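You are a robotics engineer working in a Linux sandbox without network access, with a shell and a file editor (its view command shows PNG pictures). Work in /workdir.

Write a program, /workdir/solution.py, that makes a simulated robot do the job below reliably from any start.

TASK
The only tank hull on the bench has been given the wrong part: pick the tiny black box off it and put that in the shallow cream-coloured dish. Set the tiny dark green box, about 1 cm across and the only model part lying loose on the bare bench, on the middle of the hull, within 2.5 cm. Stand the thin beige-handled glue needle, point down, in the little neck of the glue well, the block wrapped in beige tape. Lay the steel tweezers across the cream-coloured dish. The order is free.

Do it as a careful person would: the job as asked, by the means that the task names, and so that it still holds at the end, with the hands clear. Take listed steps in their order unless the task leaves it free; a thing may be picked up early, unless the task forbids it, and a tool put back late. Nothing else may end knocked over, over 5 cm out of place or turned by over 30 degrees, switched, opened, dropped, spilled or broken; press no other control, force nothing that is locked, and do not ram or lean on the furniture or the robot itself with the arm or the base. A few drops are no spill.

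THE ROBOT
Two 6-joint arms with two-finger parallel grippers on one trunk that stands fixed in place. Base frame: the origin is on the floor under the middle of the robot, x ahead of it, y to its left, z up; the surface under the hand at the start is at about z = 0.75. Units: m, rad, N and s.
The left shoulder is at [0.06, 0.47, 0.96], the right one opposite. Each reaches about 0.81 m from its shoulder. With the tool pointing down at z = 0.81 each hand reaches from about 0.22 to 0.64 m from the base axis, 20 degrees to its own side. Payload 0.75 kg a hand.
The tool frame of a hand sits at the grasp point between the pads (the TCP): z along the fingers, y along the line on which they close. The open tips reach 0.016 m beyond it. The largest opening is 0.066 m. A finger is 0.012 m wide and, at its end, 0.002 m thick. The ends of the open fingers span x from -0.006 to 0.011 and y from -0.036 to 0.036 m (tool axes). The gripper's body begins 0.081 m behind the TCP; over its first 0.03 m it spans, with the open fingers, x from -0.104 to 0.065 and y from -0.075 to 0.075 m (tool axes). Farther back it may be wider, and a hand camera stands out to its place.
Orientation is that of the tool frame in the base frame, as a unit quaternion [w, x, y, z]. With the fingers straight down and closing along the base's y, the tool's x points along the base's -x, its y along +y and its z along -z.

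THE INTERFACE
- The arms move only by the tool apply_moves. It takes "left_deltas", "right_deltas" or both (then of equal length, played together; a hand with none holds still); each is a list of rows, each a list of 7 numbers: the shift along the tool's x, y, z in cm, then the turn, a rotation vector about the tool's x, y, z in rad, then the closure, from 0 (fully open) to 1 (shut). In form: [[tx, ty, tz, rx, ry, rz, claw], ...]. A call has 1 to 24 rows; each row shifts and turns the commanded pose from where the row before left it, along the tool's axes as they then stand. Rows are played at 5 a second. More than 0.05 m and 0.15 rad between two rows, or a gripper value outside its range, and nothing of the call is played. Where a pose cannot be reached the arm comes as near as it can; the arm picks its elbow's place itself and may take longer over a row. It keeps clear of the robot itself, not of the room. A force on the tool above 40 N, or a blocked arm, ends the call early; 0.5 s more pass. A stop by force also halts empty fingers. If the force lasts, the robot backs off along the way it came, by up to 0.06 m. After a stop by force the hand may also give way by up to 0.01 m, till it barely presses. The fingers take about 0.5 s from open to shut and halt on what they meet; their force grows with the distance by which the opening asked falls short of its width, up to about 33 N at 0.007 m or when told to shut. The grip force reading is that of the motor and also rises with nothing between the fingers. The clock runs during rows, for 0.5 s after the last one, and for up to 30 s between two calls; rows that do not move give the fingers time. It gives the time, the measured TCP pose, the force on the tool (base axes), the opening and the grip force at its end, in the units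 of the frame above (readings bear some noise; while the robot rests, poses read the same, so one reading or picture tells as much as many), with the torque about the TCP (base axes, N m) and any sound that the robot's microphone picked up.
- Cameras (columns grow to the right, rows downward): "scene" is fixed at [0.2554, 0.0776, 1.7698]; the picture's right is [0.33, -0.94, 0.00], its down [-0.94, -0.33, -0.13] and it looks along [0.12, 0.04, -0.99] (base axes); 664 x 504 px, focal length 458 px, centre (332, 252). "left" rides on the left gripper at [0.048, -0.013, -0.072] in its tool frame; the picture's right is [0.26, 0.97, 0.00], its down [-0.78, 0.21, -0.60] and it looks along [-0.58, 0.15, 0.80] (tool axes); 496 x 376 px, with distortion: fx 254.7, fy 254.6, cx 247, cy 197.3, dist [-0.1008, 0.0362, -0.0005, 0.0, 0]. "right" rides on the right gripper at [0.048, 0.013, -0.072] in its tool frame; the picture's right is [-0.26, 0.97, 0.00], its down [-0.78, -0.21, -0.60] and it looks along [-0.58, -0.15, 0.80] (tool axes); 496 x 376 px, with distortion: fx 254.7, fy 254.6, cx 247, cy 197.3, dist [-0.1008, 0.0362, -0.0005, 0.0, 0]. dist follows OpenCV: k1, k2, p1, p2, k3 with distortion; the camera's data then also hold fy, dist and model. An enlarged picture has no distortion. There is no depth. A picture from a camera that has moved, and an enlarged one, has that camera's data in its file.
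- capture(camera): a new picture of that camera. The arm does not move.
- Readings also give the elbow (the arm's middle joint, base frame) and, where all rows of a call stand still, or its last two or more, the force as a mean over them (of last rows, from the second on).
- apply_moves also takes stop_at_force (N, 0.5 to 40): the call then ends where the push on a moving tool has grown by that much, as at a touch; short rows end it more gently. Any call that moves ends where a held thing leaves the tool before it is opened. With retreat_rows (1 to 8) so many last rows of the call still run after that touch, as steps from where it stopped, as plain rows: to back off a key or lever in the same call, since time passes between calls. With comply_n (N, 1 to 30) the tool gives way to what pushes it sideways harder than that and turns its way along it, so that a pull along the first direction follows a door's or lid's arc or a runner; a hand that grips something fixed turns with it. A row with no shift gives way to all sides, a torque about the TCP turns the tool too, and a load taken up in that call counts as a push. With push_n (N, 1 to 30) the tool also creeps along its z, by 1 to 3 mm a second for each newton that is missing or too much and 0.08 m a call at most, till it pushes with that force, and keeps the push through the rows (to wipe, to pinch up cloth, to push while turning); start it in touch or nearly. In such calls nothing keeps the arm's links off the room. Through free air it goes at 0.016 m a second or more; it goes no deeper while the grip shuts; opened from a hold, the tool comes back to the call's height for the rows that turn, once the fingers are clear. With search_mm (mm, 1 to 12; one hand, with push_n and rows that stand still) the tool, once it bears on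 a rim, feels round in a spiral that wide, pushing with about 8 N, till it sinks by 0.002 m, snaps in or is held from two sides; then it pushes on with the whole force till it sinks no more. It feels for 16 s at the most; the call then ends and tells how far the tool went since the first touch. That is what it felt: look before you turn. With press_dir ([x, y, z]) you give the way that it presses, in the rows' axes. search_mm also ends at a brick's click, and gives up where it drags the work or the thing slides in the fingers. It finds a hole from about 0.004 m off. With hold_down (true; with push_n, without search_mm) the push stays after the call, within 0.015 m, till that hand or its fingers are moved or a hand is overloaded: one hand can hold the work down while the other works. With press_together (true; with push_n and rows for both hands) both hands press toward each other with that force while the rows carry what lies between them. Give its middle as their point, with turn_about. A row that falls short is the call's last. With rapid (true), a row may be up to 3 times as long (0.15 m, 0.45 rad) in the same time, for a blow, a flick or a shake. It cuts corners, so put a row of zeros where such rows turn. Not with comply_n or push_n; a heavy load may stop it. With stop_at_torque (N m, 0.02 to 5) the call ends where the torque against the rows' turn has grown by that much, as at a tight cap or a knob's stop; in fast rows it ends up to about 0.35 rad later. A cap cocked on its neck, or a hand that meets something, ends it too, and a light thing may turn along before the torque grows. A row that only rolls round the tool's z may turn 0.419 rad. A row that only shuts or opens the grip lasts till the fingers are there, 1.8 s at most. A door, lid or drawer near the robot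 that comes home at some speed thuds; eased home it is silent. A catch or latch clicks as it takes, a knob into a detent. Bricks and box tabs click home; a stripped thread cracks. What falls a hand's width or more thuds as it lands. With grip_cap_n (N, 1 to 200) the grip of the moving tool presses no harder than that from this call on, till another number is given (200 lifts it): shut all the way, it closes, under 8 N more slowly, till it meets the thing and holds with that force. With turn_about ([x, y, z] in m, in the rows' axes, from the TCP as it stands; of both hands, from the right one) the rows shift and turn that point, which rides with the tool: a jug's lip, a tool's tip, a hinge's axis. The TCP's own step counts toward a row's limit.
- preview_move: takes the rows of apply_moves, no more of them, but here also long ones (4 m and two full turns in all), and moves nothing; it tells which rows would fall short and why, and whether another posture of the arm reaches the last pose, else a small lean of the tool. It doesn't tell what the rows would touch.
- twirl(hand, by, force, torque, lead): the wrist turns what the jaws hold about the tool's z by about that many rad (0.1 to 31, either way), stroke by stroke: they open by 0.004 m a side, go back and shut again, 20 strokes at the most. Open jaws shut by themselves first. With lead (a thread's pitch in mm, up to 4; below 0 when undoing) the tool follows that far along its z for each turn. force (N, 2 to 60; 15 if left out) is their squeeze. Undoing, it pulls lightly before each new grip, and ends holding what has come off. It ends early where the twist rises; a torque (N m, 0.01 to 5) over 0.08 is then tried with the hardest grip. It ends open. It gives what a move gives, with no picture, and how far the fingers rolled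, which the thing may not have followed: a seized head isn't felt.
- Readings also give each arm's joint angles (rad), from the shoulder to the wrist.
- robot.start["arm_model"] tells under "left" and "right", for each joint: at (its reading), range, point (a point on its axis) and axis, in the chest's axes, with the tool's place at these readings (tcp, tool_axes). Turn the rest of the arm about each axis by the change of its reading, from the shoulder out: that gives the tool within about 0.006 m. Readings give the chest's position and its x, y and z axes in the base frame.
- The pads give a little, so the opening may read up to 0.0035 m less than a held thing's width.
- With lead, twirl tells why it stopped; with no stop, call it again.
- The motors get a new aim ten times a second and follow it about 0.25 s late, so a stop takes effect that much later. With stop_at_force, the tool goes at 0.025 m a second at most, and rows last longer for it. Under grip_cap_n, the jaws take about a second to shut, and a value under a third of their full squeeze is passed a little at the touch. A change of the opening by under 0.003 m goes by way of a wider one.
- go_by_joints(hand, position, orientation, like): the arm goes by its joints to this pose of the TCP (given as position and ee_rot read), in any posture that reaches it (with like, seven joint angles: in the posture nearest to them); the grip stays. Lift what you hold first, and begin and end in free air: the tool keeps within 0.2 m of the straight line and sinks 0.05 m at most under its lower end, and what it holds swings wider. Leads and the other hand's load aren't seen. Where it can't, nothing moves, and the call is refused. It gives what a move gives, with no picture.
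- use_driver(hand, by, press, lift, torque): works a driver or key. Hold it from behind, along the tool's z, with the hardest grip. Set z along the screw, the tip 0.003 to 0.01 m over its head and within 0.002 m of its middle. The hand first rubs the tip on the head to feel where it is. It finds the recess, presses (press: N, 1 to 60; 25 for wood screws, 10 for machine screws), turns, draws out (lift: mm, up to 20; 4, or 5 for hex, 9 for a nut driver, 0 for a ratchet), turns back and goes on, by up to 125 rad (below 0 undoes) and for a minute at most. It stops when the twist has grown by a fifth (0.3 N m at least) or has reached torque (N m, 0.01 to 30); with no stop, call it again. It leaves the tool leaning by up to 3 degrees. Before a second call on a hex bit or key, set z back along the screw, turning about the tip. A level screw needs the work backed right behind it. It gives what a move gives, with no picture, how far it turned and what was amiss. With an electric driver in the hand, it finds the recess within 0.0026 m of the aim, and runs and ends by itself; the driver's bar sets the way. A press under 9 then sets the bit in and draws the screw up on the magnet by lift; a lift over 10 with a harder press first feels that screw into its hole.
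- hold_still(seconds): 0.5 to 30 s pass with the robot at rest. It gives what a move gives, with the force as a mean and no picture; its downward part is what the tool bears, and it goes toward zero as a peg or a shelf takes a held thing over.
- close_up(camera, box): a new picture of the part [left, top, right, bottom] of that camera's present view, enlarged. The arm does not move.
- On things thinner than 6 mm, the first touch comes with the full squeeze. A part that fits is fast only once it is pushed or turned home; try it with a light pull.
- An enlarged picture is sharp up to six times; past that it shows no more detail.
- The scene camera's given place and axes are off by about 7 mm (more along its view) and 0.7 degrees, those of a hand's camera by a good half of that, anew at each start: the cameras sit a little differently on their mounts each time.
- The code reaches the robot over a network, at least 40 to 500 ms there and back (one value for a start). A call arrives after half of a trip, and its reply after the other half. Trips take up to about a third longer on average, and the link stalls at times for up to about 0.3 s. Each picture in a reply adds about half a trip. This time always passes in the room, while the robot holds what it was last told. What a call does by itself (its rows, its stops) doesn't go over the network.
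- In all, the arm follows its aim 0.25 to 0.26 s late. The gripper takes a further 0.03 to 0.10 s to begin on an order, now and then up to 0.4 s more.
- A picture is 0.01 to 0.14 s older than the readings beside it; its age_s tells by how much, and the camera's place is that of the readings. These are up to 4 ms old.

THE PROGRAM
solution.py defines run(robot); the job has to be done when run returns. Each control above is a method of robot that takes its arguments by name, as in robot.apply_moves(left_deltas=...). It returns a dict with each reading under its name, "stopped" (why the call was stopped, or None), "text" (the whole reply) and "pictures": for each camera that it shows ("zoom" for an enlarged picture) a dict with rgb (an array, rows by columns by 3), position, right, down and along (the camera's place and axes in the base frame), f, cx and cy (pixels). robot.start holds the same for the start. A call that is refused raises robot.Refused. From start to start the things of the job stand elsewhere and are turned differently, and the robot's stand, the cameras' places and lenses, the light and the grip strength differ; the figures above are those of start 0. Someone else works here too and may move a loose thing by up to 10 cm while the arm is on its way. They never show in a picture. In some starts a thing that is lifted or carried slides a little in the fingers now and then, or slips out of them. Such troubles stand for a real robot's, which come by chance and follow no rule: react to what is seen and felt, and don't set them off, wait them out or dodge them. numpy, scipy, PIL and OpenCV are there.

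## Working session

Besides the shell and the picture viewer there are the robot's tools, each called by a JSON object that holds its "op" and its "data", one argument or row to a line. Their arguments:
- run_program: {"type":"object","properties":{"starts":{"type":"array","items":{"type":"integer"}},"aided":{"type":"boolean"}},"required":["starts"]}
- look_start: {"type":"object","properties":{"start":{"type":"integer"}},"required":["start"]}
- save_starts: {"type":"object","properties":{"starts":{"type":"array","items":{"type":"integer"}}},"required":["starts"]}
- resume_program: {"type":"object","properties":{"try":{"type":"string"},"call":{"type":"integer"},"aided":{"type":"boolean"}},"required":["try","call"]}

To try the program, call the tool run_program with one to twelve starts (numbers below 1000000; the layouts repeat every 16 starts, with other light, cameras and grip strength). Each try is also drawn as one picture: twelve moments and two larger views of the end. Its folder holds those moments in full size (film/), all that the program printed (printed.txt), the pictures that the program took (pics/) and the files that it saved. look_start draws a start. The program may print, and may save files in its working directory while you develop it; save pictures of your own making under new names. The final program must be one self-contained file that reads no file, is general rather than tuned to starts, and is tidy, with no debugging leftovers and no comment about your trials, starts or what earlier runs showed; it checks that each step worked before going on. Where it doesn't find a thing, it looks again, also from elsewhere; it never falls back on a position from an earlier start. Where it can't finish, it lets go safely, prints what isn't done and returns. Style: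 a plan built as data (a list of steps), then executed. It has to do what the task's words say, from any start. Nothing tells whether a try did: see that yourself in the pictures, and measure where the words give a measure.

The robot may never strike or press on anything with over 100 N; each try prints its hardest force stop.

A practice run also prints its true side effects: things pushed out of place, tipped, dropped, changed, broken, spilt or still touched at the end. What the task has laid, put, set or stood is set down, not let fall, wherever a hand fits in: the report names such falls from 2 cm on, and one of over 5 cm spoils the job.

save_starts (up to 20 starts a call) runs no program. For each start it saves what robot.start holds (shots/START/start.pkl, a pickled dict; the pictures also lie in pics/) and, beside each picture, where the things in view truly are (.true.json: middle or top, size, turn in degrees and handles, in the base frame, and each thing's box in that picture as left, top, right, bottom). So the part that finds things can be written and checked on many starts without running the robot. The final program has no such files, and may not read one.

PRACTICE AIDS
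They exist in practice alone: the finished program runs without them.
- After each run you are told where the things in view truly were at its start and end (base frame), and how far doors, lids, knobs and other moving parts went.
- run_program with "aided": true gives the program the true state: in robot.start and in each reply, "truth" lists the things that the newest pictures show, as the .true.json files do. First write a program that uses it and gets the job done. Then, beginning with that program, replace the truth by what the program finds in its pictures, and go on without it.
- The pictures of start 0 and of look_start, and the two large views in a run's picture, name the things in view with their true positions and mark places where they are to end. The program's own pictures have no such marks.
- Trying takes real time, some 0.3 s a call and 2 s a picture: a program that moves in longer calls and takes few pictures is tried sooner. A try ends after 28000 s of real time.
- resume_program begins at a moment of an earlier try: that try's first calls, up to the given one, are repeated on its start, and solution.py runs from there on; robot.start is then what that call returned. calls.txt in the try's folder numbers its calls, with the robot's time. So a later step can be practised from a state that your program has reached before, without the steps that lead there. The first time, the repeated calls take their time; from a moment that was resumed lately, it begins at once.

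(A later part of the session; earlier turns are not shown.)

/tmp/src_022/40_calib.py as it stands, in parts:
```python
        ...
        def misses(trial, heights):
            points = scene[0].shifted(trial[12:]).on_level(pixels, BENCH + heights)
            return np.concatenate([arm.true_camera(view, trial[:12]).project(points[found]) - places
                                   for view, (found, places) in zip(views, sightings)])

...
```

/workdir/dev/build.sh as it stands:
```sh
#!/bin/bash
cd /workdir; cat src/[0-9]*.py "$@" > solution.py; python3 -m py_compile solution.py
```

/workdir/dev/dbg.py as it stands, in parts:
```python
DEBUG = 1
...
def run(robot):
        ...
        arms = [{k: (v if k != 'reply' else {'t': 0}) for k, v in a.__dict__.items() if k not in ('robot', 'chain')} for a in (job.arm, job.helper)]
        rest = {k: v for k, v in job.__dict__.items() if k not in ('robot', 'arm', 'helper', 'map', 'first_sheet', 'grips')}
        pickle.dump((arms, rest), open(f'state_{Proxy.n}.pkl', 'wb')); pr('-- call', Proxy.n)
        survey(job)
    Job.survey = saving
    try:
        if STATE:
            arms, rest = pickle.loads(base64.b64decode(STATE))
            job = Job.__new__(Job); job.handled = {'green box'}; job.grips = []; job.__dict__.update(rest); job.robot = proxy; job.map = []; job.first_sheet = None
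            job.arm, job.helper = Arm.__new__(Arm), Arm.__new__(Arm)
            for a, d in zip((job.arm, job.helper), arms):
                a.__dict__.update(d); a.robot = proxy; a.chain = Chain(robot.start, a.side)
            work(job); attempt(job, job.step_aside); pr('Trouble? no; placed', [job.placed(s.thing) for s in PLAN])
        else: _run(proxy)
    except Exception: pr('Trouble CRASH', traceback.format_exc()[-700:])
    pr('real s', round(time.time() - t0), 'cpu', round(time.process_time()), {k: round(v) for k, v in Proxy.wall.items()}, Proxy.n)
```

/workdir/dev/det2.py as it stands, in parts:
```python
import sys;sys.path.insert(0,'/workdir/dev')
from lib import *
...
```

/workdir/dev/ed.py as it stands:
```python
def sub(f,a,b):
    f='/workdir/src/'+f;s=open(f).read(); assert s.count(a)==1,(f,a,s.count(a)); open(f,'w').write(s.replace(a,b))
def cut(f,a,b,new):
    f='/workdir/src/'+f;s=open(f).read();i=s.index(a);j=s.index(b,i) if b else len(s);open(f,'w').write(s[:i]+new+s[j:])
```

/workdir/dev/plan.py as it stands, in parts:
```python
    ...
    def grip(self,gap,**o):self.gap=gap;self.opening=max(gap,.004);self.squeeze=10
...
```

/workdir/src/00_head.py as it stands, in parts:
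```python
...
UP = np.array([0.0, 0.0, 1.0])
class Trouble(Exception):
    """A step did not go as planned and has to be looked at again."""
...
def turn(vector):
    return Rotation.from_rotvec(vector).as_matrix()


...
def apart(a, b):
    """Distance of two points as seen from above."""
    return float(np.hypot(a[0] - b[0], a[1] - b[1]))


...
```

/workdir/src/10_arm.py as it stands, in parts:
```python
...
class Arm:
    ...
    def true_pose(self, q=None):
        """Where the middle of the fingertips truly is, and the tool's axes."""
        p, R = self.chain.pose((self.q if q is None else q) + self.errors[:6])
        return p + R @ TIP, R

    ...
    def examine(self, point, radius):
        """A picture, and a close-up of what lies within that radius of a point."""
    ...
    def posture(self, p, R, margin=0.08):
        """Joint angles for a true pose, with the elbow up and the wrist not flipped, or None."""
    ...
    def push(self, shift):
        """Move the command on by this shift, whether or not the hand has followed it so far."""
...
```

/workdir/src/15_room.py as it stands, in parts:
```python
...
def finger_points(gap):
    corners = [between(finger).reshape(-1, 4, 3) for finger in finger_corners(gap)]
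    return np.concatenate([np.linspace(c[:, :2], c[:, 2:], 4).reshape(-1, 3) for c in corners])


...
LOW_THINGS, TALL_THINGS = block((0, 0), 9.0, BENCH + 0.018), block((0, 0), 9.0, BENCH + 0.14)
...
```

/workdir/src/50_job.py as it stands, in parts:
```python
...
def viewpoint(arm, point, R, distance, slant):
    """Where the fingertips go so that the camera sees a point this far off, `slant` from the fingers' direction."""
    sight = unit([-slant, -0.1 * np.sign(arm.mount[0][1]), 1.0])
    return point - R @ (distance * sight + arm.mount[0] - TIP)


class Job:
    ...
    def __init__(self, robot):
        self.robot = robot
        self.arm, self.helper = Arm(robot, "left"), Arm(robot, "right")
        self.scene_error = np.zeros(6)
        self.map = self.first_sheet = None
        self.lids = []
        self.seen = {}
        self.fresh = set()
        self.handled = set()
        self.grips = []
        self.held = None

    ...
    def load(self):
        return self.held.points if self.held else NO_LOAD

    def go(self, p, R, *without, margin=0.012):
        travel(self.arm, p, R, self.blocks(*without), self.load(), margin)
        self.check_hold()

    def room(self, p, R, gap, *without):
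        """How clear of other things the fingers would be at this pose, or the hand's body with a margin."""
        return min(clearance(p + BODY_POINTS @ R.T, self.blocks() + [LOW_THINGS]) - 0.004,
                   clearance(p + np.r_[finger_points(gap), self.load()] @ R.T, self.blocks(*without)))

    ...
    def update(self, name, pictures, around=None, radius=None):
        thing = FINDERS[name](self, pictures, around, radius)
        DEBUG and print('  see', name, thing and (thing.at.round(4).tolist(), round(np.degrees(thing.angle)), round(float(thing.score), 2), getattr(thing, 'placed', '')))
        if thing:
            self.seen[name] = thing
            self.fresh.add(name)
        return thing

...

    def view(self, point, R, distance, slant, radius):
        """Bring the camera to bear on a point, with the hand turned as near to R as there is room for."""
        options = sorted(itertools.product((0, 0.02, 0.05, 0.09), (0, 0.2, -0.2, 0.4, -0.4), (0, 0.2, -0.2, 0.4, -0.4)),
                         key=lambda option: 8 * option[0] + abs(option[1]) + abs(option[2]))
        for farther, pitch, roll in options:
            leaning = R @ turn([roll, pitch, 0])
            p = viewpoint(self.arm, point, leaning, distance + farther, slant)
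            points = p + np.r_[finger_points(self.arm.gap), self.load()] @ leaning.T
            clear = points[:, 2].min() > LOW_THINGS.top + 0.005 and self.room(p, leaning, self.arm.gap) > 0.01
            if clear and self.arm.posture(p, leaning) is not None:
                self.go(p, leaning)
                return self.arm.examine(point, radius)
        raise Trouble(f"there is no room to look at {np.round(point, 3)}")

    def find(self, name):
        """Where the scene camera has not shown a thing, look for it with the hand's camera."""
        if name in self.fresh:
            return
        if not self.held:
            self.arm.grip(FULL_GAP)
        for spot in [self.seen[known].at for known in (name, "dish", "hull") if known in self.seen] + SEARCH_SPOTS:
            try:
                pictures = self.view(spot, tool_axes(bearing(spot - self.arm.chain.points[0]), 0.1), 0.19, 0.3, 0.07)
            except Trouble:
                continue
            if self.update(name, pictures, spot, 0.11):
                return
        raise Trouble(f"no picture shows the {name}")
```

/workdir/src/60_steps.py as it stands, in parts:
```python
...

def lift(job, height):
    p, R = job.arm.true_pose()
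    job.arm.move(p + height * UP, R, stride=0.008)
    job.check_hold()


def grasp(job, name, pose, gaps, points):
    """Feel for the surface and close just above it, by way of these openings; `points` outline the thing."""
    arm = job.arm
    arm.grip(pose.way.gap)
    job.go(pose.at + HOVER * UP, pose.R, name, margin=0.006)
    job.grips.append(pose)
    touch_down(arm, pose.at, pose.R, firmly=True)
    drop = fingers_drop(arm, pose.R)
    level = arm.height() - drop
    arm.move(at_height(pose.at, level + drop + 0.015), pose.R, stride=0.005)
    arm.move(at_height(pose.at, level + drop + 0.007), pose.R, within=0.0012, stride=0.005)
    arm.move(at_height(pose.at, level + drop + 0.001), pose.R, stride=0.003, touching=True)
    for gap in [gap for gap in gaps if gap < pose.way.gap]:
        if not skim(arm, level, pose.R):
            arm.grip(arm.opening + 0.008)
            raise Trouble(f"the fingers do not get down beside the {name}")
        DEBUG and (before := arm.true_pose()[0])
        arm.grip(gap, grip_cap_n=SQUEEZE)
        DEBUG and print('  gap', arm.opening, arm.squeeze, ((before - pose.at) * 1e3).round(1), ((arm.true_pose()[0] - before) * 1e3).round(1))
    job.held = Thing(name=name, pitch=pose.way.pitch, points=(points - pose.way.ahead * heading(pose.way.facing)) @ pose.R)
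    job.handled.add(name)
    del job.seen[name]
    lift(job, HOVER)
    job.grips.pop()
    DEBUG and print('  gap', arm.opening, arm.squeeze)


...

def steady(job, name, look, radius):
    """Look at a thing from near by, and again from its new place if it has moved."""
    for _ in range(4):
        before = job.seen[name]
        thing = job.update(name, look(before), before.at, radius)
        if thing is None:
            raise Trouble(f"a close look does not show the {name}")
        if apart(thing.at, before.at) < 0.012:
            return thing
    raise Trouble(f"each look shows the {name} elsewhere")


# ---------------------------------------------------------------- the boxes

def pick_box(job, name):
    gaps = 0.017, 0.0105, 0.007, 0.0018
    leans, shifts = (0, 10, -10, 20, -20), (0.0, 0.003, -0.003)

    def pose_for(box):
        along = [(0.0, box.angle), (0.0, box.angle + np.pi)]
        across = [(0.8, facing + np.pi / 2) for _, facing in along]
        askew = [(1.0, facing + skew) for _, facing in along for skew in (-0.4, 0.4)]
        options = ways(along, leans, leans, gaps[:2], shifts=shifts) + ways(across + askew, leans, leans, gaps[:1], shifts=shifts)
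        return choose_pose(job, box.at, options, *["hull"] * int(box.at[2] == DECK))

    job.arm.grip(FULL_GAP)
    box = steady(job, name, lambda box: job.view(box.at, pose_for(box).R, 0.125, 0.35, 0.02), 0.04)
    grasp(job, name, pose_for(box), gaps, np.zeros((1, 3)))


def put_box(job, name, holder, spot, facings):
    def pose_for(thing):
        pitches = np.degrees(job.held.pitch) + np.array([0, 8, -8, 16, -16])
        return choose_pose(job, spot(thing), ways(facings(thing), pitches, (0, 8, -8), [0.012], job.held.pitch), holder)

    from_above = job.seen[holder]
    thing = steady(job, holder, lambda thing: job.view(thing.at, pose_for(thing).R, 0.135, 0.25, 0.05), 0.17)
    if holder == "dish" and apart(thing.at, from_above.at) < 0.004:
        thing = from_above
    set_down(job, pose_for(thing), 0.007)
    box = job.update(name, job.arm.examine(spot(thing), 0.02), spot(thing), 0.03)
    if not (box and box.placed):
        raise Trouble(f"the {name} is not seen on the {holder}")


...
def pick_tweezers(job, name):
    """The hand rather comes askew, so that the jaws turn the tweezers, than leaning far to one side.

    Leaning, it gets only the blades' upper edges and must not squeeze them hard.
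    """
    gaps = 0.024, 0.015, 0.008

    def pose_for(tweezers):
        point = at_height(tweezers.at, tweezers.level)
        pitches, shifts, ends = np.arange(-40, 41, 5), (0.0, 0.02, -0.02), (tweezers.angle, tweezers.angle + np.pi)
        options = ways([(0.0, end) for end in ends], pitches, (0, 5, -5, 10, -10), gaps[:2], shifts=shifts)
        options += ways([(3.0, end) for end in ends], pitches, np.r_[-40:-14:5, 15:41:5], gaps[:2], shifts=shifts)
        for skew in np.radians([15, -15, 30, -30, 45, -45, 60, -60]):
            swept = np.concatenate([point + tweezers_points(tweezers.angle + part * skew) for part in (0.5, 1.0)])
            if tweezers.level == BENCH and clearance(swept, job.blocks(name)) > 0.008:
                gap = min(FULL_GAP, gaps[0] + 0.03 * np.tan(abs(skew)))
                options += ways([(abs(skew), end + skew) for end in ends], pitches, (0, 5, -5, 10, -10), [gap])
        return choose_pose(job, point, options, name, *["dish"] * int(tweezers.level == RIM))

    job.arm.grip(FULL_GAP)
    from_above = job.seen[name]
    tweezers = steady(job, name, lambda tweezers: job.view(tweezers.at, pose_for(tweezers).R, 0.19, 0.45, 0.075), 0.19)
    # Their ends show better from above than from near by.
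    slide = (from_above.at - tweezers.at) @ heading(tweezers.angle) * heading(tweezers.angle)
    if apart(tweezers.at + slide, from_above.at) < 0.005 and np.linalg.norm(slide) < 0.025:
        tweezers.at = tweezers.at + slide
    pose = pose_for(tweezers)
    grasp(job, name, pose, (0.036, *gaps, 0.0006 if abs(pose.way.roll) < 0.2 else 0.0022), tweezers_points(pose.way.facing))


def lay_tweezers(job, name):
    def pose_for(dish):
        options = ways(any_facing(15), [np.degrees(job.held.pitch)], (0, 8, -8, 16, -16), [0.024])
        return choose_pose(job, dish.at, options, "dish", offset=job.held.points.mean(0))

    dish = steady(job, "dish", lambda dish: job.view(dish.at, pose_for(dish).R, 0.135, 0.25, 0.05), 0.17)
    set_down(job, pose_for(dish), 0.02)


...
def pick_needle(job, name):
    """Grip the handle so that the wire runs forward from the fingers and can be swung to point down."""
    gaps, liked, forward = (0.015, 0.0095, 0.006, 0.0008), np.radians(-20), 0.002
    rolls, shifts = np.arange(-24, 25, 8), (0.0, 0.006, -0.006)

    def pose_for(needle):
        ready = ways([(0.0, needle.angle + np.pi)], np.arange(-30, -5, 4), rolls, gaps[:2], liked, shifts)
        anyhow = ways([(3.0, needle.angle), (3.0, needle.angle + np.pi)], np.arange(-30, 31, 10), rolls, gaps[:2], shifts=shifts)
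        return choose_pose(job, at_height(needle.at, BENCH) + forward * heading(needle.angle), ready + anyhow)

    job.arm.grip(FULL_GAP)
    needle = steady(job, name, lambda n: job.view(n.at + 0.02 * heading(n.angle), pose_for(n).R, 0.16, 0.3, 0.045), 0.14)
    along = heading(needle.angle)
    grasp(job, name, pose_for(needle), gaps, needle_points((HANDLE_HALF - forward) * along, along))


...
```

View /workdir/v/t.png

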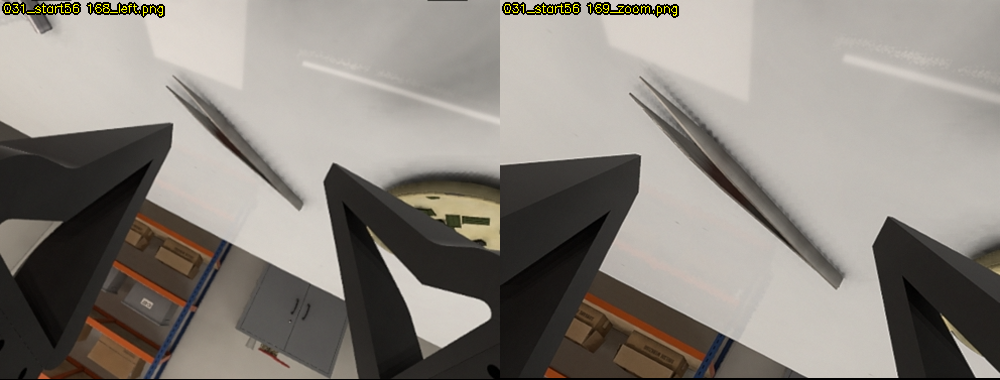

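```bash
cd /workdir; cat > /tmp/e6.py <<'E'
import sys; sys.path.insert(0,'/workdir/dev')
from ed import *
cut('60_steps.py','def steady','# ---------------------------------------------------------------- the boxes','''def steady(job, name, aim, radius):
    """Look at a thing from near by, and again from its new place if it has moved; `aim` tells how to view it."""
    for _ in range(4):
        before = job.seen[name]
        thing = job.update(name, job.view(*aim(before), skip=2 * job.misses[name]), before.at, radius)
        if thing is None:
            job.misses[name] += 1
            # The larger things are unmistakable from above, so there the latest survey may do.
            if job.misses[name] > 2 and "box" not in name:
                return before
            raise Trouble(f"a close look does not show the {name}")
        if apart(thing.at, before.at) < 0.02:
            job.misses[name] = 0
            return thing
    raise Trouble(f"each look shows the {name} elsewhere")


''')
sub('60_steps.py','lambda box: job.view(box.at, pose_for(box).R, 0.125, 0.35, 0.02), 0.04)','lambda box: (box.at, pose_for(box).R, 0.125, 0.35, 0.02), 0.04)')
sub('60_steps.py','lambda thing: job.view(thing.at,','lambda thing: (thing.at,')
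sub('60_steps.py','lambda dish: job.view(dish.at,','lambda dish: (dish.at,')
sub('60_steps.py','lambda n: job.view(n.at','lambda n: (n.at')
sub('60_steps.py','lambda tweezers: job.view(tweezers.at, pose_for(tweezers).R,','lambda tweezers: (tweezers.at, pose_for(tweezers, []).R,')
sub('60_steps.py','    def pose_for(tweezers):','    def pose_for(tweezers, skews):')
sub('60_steps.py','for skew in np.radians([15, -15, 30, -30, 45, -45, 60, -60]):','for skew in np.radians(skews):')
sub('60_steps.py','    pose = pose_for(tweezers)\n','    pose = pose_for(tweezers, [15, -15, 30, -30, 45, -45, 60, -60])\n')
sub('60_steps.py','''        DEBUG and (before := arm.true_pose()[0])
''','''        if gap == gaps[-1]:
            lean_on(arm)
        DEBUG and (before := arm.true_pose()[0])
''')
sub('60_steps.py','''def lift(job''','''def lean_on(arm):
    """Press lightly on the surface, so that the fingertips cannot ride over what they grip."""
    for _ in range(3):
        height = arm.height()
        arm.push(-0.0012 * UP)
        DEBUG and print('  lean', round((arm.height() - height) * 1e3, 1), arm.reply['left_force'][2])
        if arm.height() > height - 0.0005:
            break


def lift(job''')
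sub('50_job.py','''        self.grips = []
''','''        self.misses = collections.Counter()
        self.grips = []
''')
cut('50_job.py','    def view(','    def find(','''    def view(self, point, R, distance, slant, radius, skip=0):
        """Bring the camera to bear on a point, with the hand turned as near to R as there is room for, or `skip` ways on."""
        options = sorted(itertools.product((0, 0.02, 0.05, 0.09), (0, 0.2, -0.2, 0.4, -0.4), (0, 0.2, -0.2, 0.4, -0.4)),
                         key=lambda option: 8 * option[0] + abs(option[1]) + abs(option[2]))
        poses = []
        for farther, pitch, roll in options:
            leaning = R @ turn([roll, pitch, 0])
            p = viewpoint(self.arm, point, leaning, distance + farther, slant)
            points = p + np.r_[finger_points(self.arm.gap), self.load()] @ leaning.T
            clear = points[:, 2].min() > LOW_THINGS.top + 0.005 and self.room(p, leaning, self.arm.gap) > 0.01
            if clear and len(poses) <= skip and self.arm.posture(p, leaning) is not None:
                poses.append((p, leaning))
        if not poses:
            raise Trouble(f"there is no room to look at {np.round(point, 3)}")
        self.go(*poses[-1])
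        return self.arm.examine(point, radius)

''')
E
python3 /tmp/e6.py; sed -i "s/job.grips = \[\]; job.__dict__/job.grips = []; job.misses = collections.Counter(); job.__dict__/" dev/dbg.py; dev/build.sh dev/dbg.py; cd dev; export OMP_NUM_THREADS=1; time python3 plan.py | cut -d'|' -f3,4 | grep -c TROUBLE; cd ..; dev/res.sh 031_start56 129
```

```text
0
real	0m39.005s
user	1m14.579s
sys	0m0.793s
```

```bash
cd /workdir; dev/build.sh dev/dbg.py
```

```text
(no output)
```

{"op": "run_program", "data": {
  "starts": [56,72,50,54,55,59,61,48]
}}

```text
start 56: the program ran to its end; ended at 725 s after 466 calls; force stops 0; side effects: tweezers was dropped, not set down; picture: runs/032_start56/film.png
truly, at the start (base frame, m): glue needle middle [0.32, 0.136, 0.752], turned 0.0 degrees; taped glue well middle [0.327, 0.0, 0.769], turned -90.0 degrees; stowage box middle [0.43, 0.17, 0.765], turned -90.0 degrees; dish flaps top [0.634, 0.259, 0.751], turned 117.0 degrees; glue-stained reject hull middle [0.43, 0.17, 0.759], turned 0.0 degrees; steel tweezers middle [0.646, 0.118, 0.754], turned -125.0 degrees; taped flap dish middle [0.634, 0.259, 0.756], turned 117.0 degrees; lid middle [0.474, -0.002, 0.868], turned 70.0 degrees; lid middle [0.5, 0.05, 0.878], turned -134.0 degrees; glue bottle middle [0.474, -0.002, 0.811], turned 70.0 degrees; glue remover bottle middle [0.5, 0.05, 0.816], turned -134.0 degrees; hatch cover middle [0.383, -0.066, 0.752], turned -90.0 degrees; hatch cover middle [0.395, -0.06, 0.752], turned -50.0 degrees; black dipping cap middle [0.274, 0.023, 0.754], turned -90.0 degrees; hatch cover middle [0.404, -0.069, 0.755], turned -20.0 degrees; hatch cover middle [0.387, -0.082, 0.755], turned 110.0 degrees
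truly, at the end (base frame, m): glue needle middle [0.322, 0.008, 0.789], turned 112.0 degrees; taped glue well middle [0.327, 0.0, 0.769], turned -90.0 degrees; dish flaps top [0.635, 0.261, 0.751], turned 117.0 degrees; stowage box middle [0.424, 0.168, 0.765], turned 92.0 degrees; glue-stained reject hull middle [0.428, 0.17, 0.759], turned 0.0 degrees; steel tweezers middle [0.167, 0.729, 0.754], turned -116.0 degrees; taped flap dish middle [0.635, 0.261, 0.756], turned 117.0 degrees; tweezer arm middle [0.173, 0.725, 0.754], turned to -0.0 degrees (shut 0.0, open 6.0); counting scale middle [0.31, -0.68, 0.759], turned -87.0 degrees; reject bin middle [0.555, -0.47, 0.813], turned -90.0 degrees; counting scale tare button middle [0.227, -0.739, 0.769], slid to -0.0 (shut 0.0, open 0.002); hatch dish middle [0.286, -0.22, 0.757], turned -90.0 degrees; masking tape middle [0.605, -0.32, 0.762], turned -90.0 degrees; dial middle [0.59, 0.71, 0.798], turned to 0.0 degrees (shut 0.0, open 355.0)
truly, parts that move: dial turns from 0 (shut) to 355 (open) degrees: 0 at the start, 0 to 0 on the way, 0 at the end; tweezer arm turns from 0 (shut) to 6 (open) degrees: -0 at the start, -0 to -0 on the way, -0 at the end; drying fan vanes turns from 0 (shut) to 180 (open) degrees: 0 at the start, 0 to 0 on the way, 0 at the end; drying fan speed dial turns from 0 (shut) to 120 (open) degrees: 0 at the start, 0 to 0 on the way, 0 at the end; counting scale tare button slides from 0 (shut) to 2 (open) mm: -0 at the start, -0 to -0 on the way, -0 at the end
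Trouble: the fingers do not hold the tweezers
Trouble: no picture shows the tweezers
Trouble: no picture shows the tweezers
Trouble: no picture shows the tweezers
Trouble: no picture shows the tweezers
Trouble: no picture shows the tweezers
Not done: lay the tweezers across the dish

start 72: the program ran to its end; ended at 511 s after 283 calls; force stops 0; side effects: none; picture: runs/032_start72/film.png
truly, at the start (base frame, m): glue needle middle [0.32, 0.136, 0.752], turned 0.0 degrees; taped glue well middle [0.327, 0.0, 0.769], turned -90.0 degrees; stowage box middle [0.43, 0.17, 0.765], turned -90.0 degrees; dish flaps top [0.634, 0.259, 0.751], turned 117.0 degrees; stowage box middle [0.286, 0.234, 0.751], turned -168.0 degrees; glue-stained reject hull middle [0.43, 0.17, 0.759], turned 0.0 degrees; steel tweezers middle [0.646, 0.118, 0.754], turned -125.0 degrees; taped flap dish middle [0.634, 0.259, 0.756], turned 117.0 degrees; lid middle [0.474, -0.002, 0.868], turned 70.0 degrees; lid middle [0.5, 0.05, 0.878], turned -134.0 degrees; hook dish middle [0.261, -0.063, 0.757], turned -90.0 degrees; black dipping cap middle [0.274, 0.023, 0.754], turned -90.0 degrees; glue bottle middle [0.474, -0.002, 0.811], turned 70.0 degrees; plate dish middle [0.33, -0.134, 0.757], turned -90.0 degrees; wheel dish middle [0.407, -0.079, 0.757], turned -90.0 degrees; spare wheel middle [0.423, -0.055, 0.753], turned -90.0 degrees
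truly, at the end (base frame, m): glue needle middle [0.321, 0.005, 0.788], turned 112.0 degrees; taped glue well middle [0.327, 0.0, 0.769], turned -90.0 degrees; stowage box middle [0.635, 0.279, 0.753], turned 164.0 degrees; dish flaps top [0.633, 0.256, 0.751], turned 116.0 degrees; stowage box middle [0.43, 0.169, 0.765], turned -90.0 degrees; glue-stained reject hull middle [0.428, 0.169, 0.759], turned 0.0 degrees; steel tweezers middle [0.627, 0.26, 0.767], turned 165.0 degrees; taped flap dish middle [0.633, 0.256, 0.756], turned 116.0 degrees; counting scale middle [0.31, -0.68, 0.759], turned -87.0 degrees; reject bin middle [0.555, -0.47, 0.813], turned -90.0 degrees; counting scale tare button middle [0.227, -0.739, 0.769], slid to -0.0 (shut 0.0, open 0.002); hatch dish middle [0.286, -0.221, 0.757], turned -90.0 degrees; masking tape middle [0.605, -0.32, 0.762], turned -90.0 degrees
truly, parts that move: dial turns from 0 (shut) to 355 (open) degrees: 0 at the start, 0 to 0 on the way, 0 at the end; tweezer arm turns from 0 (shut) to 6 (open) degrees: -0 at the start, -0 to 6.1 on the way, -0 at the end; counting scale tare button slides from 0 (shut) to 2 (open) mm: -0 at the start, -0 to -0 on the way, -0 at the end

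start 50: the program ran to its end; ended at 404 s after 248 calls; force stops 0; side effects: none; picture: runs/032_start50/film.png
truly, at the start (base frame, m): glue needle middle [0.32, 0.136, 0.752], turned 0.0 degrees; taped glue well middle [0.366, 0.051, 0.769], turned 82.0 degrees; stowage box middle [0.43, 0.17, 0.765], turned -90.0 degrees; dish flaps top [0.397, 0.263, 0.751], turned -86.0 degrees; stowage box middle [0.32, 0.236, 0.751], turned 133.0 degrees; glue-stained reject hull middle [0.43, 0.17, 0.759], turned 0.0 degrees; steel tweezers middle [0.58, 0.132, 0.754], turned 153.0 degrees; taped flap dish middle [0.397, 0.263, 0.756], turned -86.0 degrees; lid middle [0.474, -0.002, 0.868], turned 70.0 degrees; black dipping cap middle [0.274, 0.023, 0.754], turned -90.0 degrees; lid middle [0.5, 0.05, 0.878], turned -134.0 degrees; hook dish middle [0.261, -0.063, 0.757], turned -90.0 degrees; hatch cover middle [0.383, -0.066, 0.752], turned -90.0 degrees; glue bottle middle [0.474, -0.002, 0.811], turned 70.0 degrees; hatch cover middle [0.395, -0.06, 0.752], turned -50.0 degrees; hatch cover middle [0.387, -0.082, 0.755], turned 110.0 degrees
truly, at the end (base frame, m): glue needle middle [0.369, 0.042, 0.788], turned 16.0 degrees; taped glue well middle [0.366, 0.051, 0.769], turned 82.0 degrees; stowage box middle [0.389, 0.243, 0.753], turned 135.0 degrees; dish flaps top [0.401, 0.264, 0.751], turned -86.0 degrees; stowage box middle [0.425, 0.169, 0.765], turned 90.0 degrees; glue-stained reject hull middle [0.426, 0.171, 0.759], turned 0.0 degrees; steel tweezers middle [0.4, 0.267, 0.766], turned 179.0 degrees; taped flap dish middle [0.401, 0.264, 0.756], turned -86.0 degrees; counting scale middle [0.31, -0.68, 0.759],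 turned -87.0 degrees; reject bin middle [0.555, -0.47, 0.813], turned -90.0 degrees; counting scale tare button middle [0.227, -0.739, 0.769], slid to -0.0 (shut 0.0, open 0.002); hatch dish middle [0.286, -0.221, 0.757], turned -90.0 degrees; masking tape middle [0.605, -0.32, 0.762], turned -90.0 degrees; plate dish middle [0.33, -0.134, 0.757], turned -90.0 degrees
truly, parts that move: counting scale tare button slides from 0 (shut) to 2 (open) mm: -0 at the start, -0 to -0 on the way, -0 at the end; dial turns from 0 (shut) to 355 (open) degrees: 0 at the start, 0 to 0 on the way, 0 at the end; tweezer arm turns from 0 (shut) to 6 (open) degrees: -0 at the start, -0 to 6.1 on the way, -0 at the end

start 54: the program ran to its end; ended at 472 s after 244 calls; force stops 0; side effects: none; picture: runs/032_start54/film.png
truly, at the start (base frame, m): glue needle middle [0.32, 0.136, 0.752], turned 0.0 degrees; taped glue well middle [0.327, 0.0, 0.769], turned -90.0 degrees; stowage box middle [0.43, 0.17, 0.765], turned -90.0 degrees; dish flaps top [0.5, 0.289, 0.751], turned -61.0 degrees; stowage box middle [0.331, 0.209, 0.751], turned 127.0 degrees; glue-stained reject hull middle [0.43, 0.17, 0.759], turned 0.0 degrees; steel tweezers middle [0.478, 0.12, 0.754], turned -177.0 degrees; taped flap dish middle [0.5, 0.289, 0.756], turned -61.0 degrees; lid middle [0.474, -0.002, 0.868], turned 70.0 degrees; lid middle [0.5, 0.05, 0.878], turned -134.0 degrees; glue bottle middle [0.474, -0.002, 0.811], turned 70.0 degrees; glue remover bottle middle [0.5, 0.05, 0.816], turned -134.0 degrees; hatch cover middle [0.383, -0.066, 0.752], turned -90.0 degrees; hatch cover middle [0.395, -0.06, 0.752], turned -50.0 degrees; hatch cover middle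 [0.404, -0.069, 0.755], turned -20.0 degrees; hatch cover middle [0.387, -0.082, 0.755], turned 110.0 degrees
truly, at the end (base frame, m): glue needle middle [0.323, 0.001, 0.788], turned 44.0 degrees; taped glue well middle [0.327, 0.0, 0.769], turned -90.0 degrees; dish flaps top [0.502, 0.287, 0.751], turned -61.0 degrees; stowage box middle [0.429, 0.169, 0.765], turned 90.0 degrees; glue-stained reject hull middle [0.433, 0.169, 0.759], turned 0.0 degrees; steel tweezers middle [0.503, 0.293, 0.767], turned 120.0 degrees; taped flap dish middle [0.502, 0.287, 0.756], turned -61.0 degrees; counting scale middle [0.31, -0.68, 0.759], turned -87.0 degrees; reject bin middle [0.555, -0.47, 0.813], turned -90.0 degrees; counting scale tare button middle [0.227, -0.739, 0.769], slid to -0.0 (shut 0.0, open 0.002); hatch dish middle [0.286, -0.221, 0.757], turned -90.0 degrees; masking tape middle [0.605, -0.32, 0.762], turned -90.0 degrees; dial middle [0.59, 0.71, 0.798], turned to 0.0 degrees (shut 0.0, open 355.0); curing timer middle [0.59, 0.71, 0.767], turned -80.0 degrees
truly, parts that move: dial turns from 0 (shut) to 355 (open) degrees: 0 at the start, 0 to 0 on the way, 0 at the end; tweezer arm turns from 0 (shut) to 6 (open) degrees: -0 at the start, -0 to 6.1 on the way, -0 at the end; counting scale tare button slides from 0 (shut) to 2 (open) mm: -0 at the start, -0 to -0 on the way, -0 at the end

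start 55: the program ran to its end; ended at 521 s after 278 calls; force stops 0; side effects: none; picture: runs/032_start55/film.png
truly, at the start (base frame, m): glue needle middle [0.32, 0.136, 0.752], turned 0.0 degrees; taped glue well middle [0.327, 0.0, 0.769], turned -90.0 degrees; stowage box middle [0.43, 0.17, 0.765], turned -90.0 degrees; dish flaps top [0.623, 0.279, 0.751], turned -75.0 degrees; stowage box middle [0.352, 0.291, 0.751], turned -105.0 degrees; glue-stained reject hull middle [0.43, 0.17, 0.759], turned 0.0 degrees; steel tweezers middle [0.647, 0.142, 0.754], turned 149.0 degrees; taped flap dish middle [0.623, 0.279, 0.756], turned -75.0 degrees; lid middle [0.474, -0.002, 0.868], turned 70.0 degrees; lid middle [0.5, 0.05, 0.878], turned -134.0 degrees; glue bottle middle [0.474, -0.002, 0.811], turned 70.0 degrees; glue remover bottle middle [0.5, 0.05, 0.816], turned -134.0 degrees; black dipping cap middle [0.274, 0.023, 0.754], turned -90.0 degrees; hatch cover middle [0.383, -0.066, 0.752], turned -90.0 degrees; hatch cover middle [0.395, -0.06, 0.752], turned -50.0 degrees; hatch cover middle [0.404, -0.069, 0.755], turned -20.0 degrees
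truly, at the end (base frame, m): glue needle middle [0.325, 0.009, 0.788], turned 68.0 degrees; taped glue well middle [0.327, 0.0, 0.769], turned -90.0 degrees; dish flaps top [0.625, 0.281, 0.751], turned -75.0 degrees; stowage box middle [0.424, 0.17, 0.765], turned -89.0 degrees; glue-stained reject hull middle [0.427, 0.17, 0.759], turned 0.0 degrees; steel tweezers middle [0.629, 0.282, 0.766], turned 150.0 degrees; taped flap dish middle [0.625, 0.281, 0.756], turned -75.0 degrees; counting scale middle [0.31, -0.68, 0.759], turned -87.0 degrees; counting scale tare button middle [0.227, -0.739, 0.769], slid to -0.0 (shut 0.0, open 0.002); reject bin middle [0.555, -0.47, 0.813], turned -90.0 degrees; drying fan plug middle [0.423, 0.985, 0.86], turned 90.0 degrees; hatch dish middle [0.286, -0.22, 0.757], turned -90.0 degrees; dial middle [0.59, 0.71, 0.798], turned to 0.0 degrees (shut 0.0, open 355.0); masking tape middle [0.605, -0.32, 0.762], turned -90.0 degrees
truly, parts that move: dial turns from 0 (shut) to 355 (open) degrees: 0 at the start, 0 to 0 on the way, 0 at the end; tweezer arm turns from 0 (shut) to 6 (open) degrees: -0 at the start, -0 to 6.1 on the way, -0 at the end; counting scale tare button slides from 0 (shut) to 2 (open) mm: -0 at the start, -0 to -0 on the way, -0 at the end

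start 59: the program ran to its end; ended at 442 s after 260 calls; force stops 0; side effects: none; picture: runs/032_start59/film.png
truly, at the start (base frame, m): glue needle middle [0.32, 0.136, 0.752], turned 0.0 degrees; taped glue well middle [0.327, 0.0, 0.769], turned -90.0 degrees; stowage box middle [0.43, 0.17, 0.765], turned -90.0 degrees; dish flaps top [0.58, 0.332, 0.751], turned 18.0 degrees; stowage box middle [0.36, 0.241, 0.751], turned -142.0 degrees; glue-stained reject hull middle [0.43, 0.17, 0.759], turned 0.0 degrees; steel tweezers middle [0.574, 0.135, 0.754], turned 84.0 degrees; taped flap dish middle [0.58, 0.332, 0.756], turned 18.0 degrees; lid middle [0.474, -0.002, 0.868], turned 70.0 degrees; lid middle [0.5, 0.05, 0.878], turned -134.0 degrees; black dipping cap middle [0.274, 0.023, 0.754], turned -90.0 degrees; hook dish middle [0.261, -0.063, 0.757], turned -90.0 degrees; glue bottle middle [0.474, -0.002, 0.811], turned 70.0 degrees; plate dish middle [0.33, -0.134, 0.757], turned -90.0 degrees; glue remover bottle middle [0.5, 0.05, 0.816], turned -134.0 degrees; wheel dish middle [0.407, -0.079, 0.757], turned -90.0 degrees
truly, at the end (base frame, m): glue needle middle [0.322, 0.007, 0.788], turned 39.0 degrees; taped glue well middle [0.327, 0.0, 0.769], turned -90.0 degrees; dish flaps top [0.58, 0.332, 0.751], turned 18.0 degrees; stowage box middle [0.435, 0.169, 0.765], turned -92.0 degrees; glue-stained reject hull middle [0.433, 0.169, 0.759], turned 0.0 degrees; steel tweezers middle [0.577, 0.331, 0.767], turned -105.0 degrees; taped flap dish middle [0.58, 0.332, 0.756], turned 18.0 degrees; counting scale middle [0.31, -0.68, 0.759], turned -87.0 degrees; counting scale tare button middle [0.227, -0.739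, 0.769], slid to -0.0 (shut 0.0, open 0.002); reject bin middle [0.555, -0.47, 0.813], turned -90.0 degrees; hatch dish middle [0.286, -0.221, 0.757], turned -90.0 degrees; masking tape middle [0.605, -0.32, 0.762], turned -90.0 degrees
truly, parts that move: dial turns from 0 (shut) to 355 (open) degrees: 0 at the start, 0 to 0 on the way, 0 at the end; tweezer arm turns from 0 (shut) to 6 (open) degrees: -0 at the start, -0 to 6.1 on the way, -0 at the end; counting scale tare button slides from 0 (shut) to 2 (open) mm: -0 at the start, -0 to -0 on the way, -0 at the end

start 61: the program ran to its end; ended at 515 s after 312 calls; force stops 0; side effects: none; picture: runs/032_start61/film.png
truly, at the start (base frame, m): glue needle middle [0.32, 0.136, 0.752], turned 0.0 degrees; taped glue well middle [0.327, 0.0, 0.769], turned -90.0 degrees; stowage box middle [0.43, 0.17, 0.765], turned -90.0 degrees; dish flaps top [0.475, 0.38, 0.751], turned 20.0 degrees; glue-stained reject hull middle [0.43, 0.17, 0.759], turned 0.0 degrees; steel tweezers middle [0.631, 0.09, 0.754], turned -39.0 degrees; taped flap dish middle [0.475, 0.38, 0.756], turned 20.0 degrees; lid middle [0.474, -0.002, 0.868], turned 70.0 degrees; lid middle [0.5, 0.05, 0.878], turned -134.0 degrees; glue bottle middle [0.474, -0.002, 0.811], turned 70.0 degrees; glue remover bottle middle [0.5, 0.05, 0.816], turned -134.0 degrees; hatch cover middle [0.395, -0.06, 0.752], turned -50.0 degrees; hatch cover middle [0.383, -0.066, 0.752], turned -90.0 degrees; black dipping cap middle [0.274, 0.023, 0.754], turned -90.0 degrees; hatch cover middle [0.404, -0.069, 0.755], turned -20.0 degrees; hatch cover middle [0.387, -0.082, 0.755], turned 110.0 degrees
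truly, at the end (base frame, m): glue needle middle [0.323, 0.002, 0.788], turned 65.0 degrees; taped glue well middle [0.327, 0.0, 0.769], turned -90.0 degrees; stowage box middle [0.495, 0.379, 0.753], turned 165.0 degrees; dish flaps top [0.475, 0.381, 0.751], turned 20.0 degrees; glue-stained reject hull middle [0.432, 0.169, 0.759], turned 0.0 degrees; steel tweezers middle [0.48, 0.378, 0.767], turned 16.0 degrees; taped flap dish middle [0.475, 0.381, 0.756], turned 20.0 degrees; counting scale middle [0.31, -0.68, 0.759], turned -87.0 degrees; reject bin middle [0.555, -0.47, 0.813], turned -90.0 degrees; counting scale tare button middle [0.227, -0.739, 0.769], slid to -0.0 (shut 0.0, open 0.002); hatch dish middle [0.286, -0.221, 0.757], turned -90.0 degrees; masking tape middle [0.605, -0.32, 0.762], turned -90.0 degrees
truly, parts that move: dial turns from 0 (shut) to 355 (open) degrees: 0 at the start, 0 to 0 on the way, 0 at the end; tweezer arm turns from 0 (shut) to 6 (open) degrees: -0 at the start, -0 to 6.1 on the way, -0 at the end; counting scale tare button slides from 0 (shut) to 2 (open) mm: -0 at the start, -0 to -0 on the way, -0 at the end
Trouble: the fingers do not hold the needle

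start 48: the program ran to its end; ended at 463 s after 282 calls; force stops 0; side effects: none; picture: runs/032_start48/film.png
truly, at the start (base frame, m): glue needle middle [0.32, 0.136, 0.752], turned 0.0 degrees; taped glue well middle [0.327, 0.0, 0.769], turned -90.0 degrees; stowage box middle [0.43, 0.17, 0.765], turned -90.0 degrees; dish flaps top [0.495, 0.288, 0.751], turned 132.0 degrees; stowage box middle [0.388, 0.277, 0.751], turned -45.0 degrees; glue-stained reject hull middle [0.43, 0.17, 0.759], turned 0.0 degrees; steel tweezers middle [0.668, 0.197, 0.754], turned 152.0 degrees; taped flap dish middle [0.495, 0.288, 0.756], turned 132.0 degrees; lid middle [0.474, -0.002, 0.868], turned 70.0 degrees; lid middle [0.5, 0.05, 0.878], turned -134.0 degrees; hook dish middle [0.261, -0.062, 0.757], turned -90.0 degrees; black dipping cap middle [0.274, 0.023, 0.754], turned -90.0 degrees; glue bottle middle [0.474, -0.002, 0.811], turned 70.0 degrees; plate dish middle [0.33, -0.133, 0.757], turned -90.0 degrees; wheel dish middle [0.407, -0.079, 0.757], turned -90.0 degrees; spare wheel middle [0.423, -0.055, 0.753], turned -90.0 degrees
truly, at the end (base frame, m): glue needle middle [0.323, 0.008, 0.788], turned 64.0 degrees; taped glue well middle [0.327, 0.0, 0.769], turned -90.0 degrees; dish flaps top [0.495, 0.285, 0.751], turned 131.0 degrees; stowage box middle [0.427, 0.166, 0.765], turned -89.0 degrees; glue-stained reject hull middle [0.427, 0.167, 0.759], turned 0.0 degrees; steel tweezers middle [0.49, 0.288, 0.767], turned -180.0 degrees; taped flap dish middle [0.495, 0.285, 0.756], turned 131.0 degrees; counting scale middle [0.31, -0.68, 0.759], turned -87.0 degrees; reject bin middle [0.555, -0.47, 0.813],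 turned -90.0 degrees; counting scale tare button middle [0.227, -0.739, 0.769], slid to -0.0 (shut 0.0, open 0.002); hatch dish middle [0.286, -0.22, 0.757], turned -90.0 degrees; masking tape middle [0.605, -0.32, 0.762], turned -90.0 degrees; plate dish middle [0.33, -0.133, 0.757], turned -90.0 degrees
truly, parts that move: tweezer arm turns from 0 (shut) to 6 (open) degrees: -0 at the start, -0 to 6.1 on the way, -0 at the end; counting scale tare button slides from 0 (shut) to 2 (open) mm: -0 at the start, -0 to -0 on the way, -0 at the end
```

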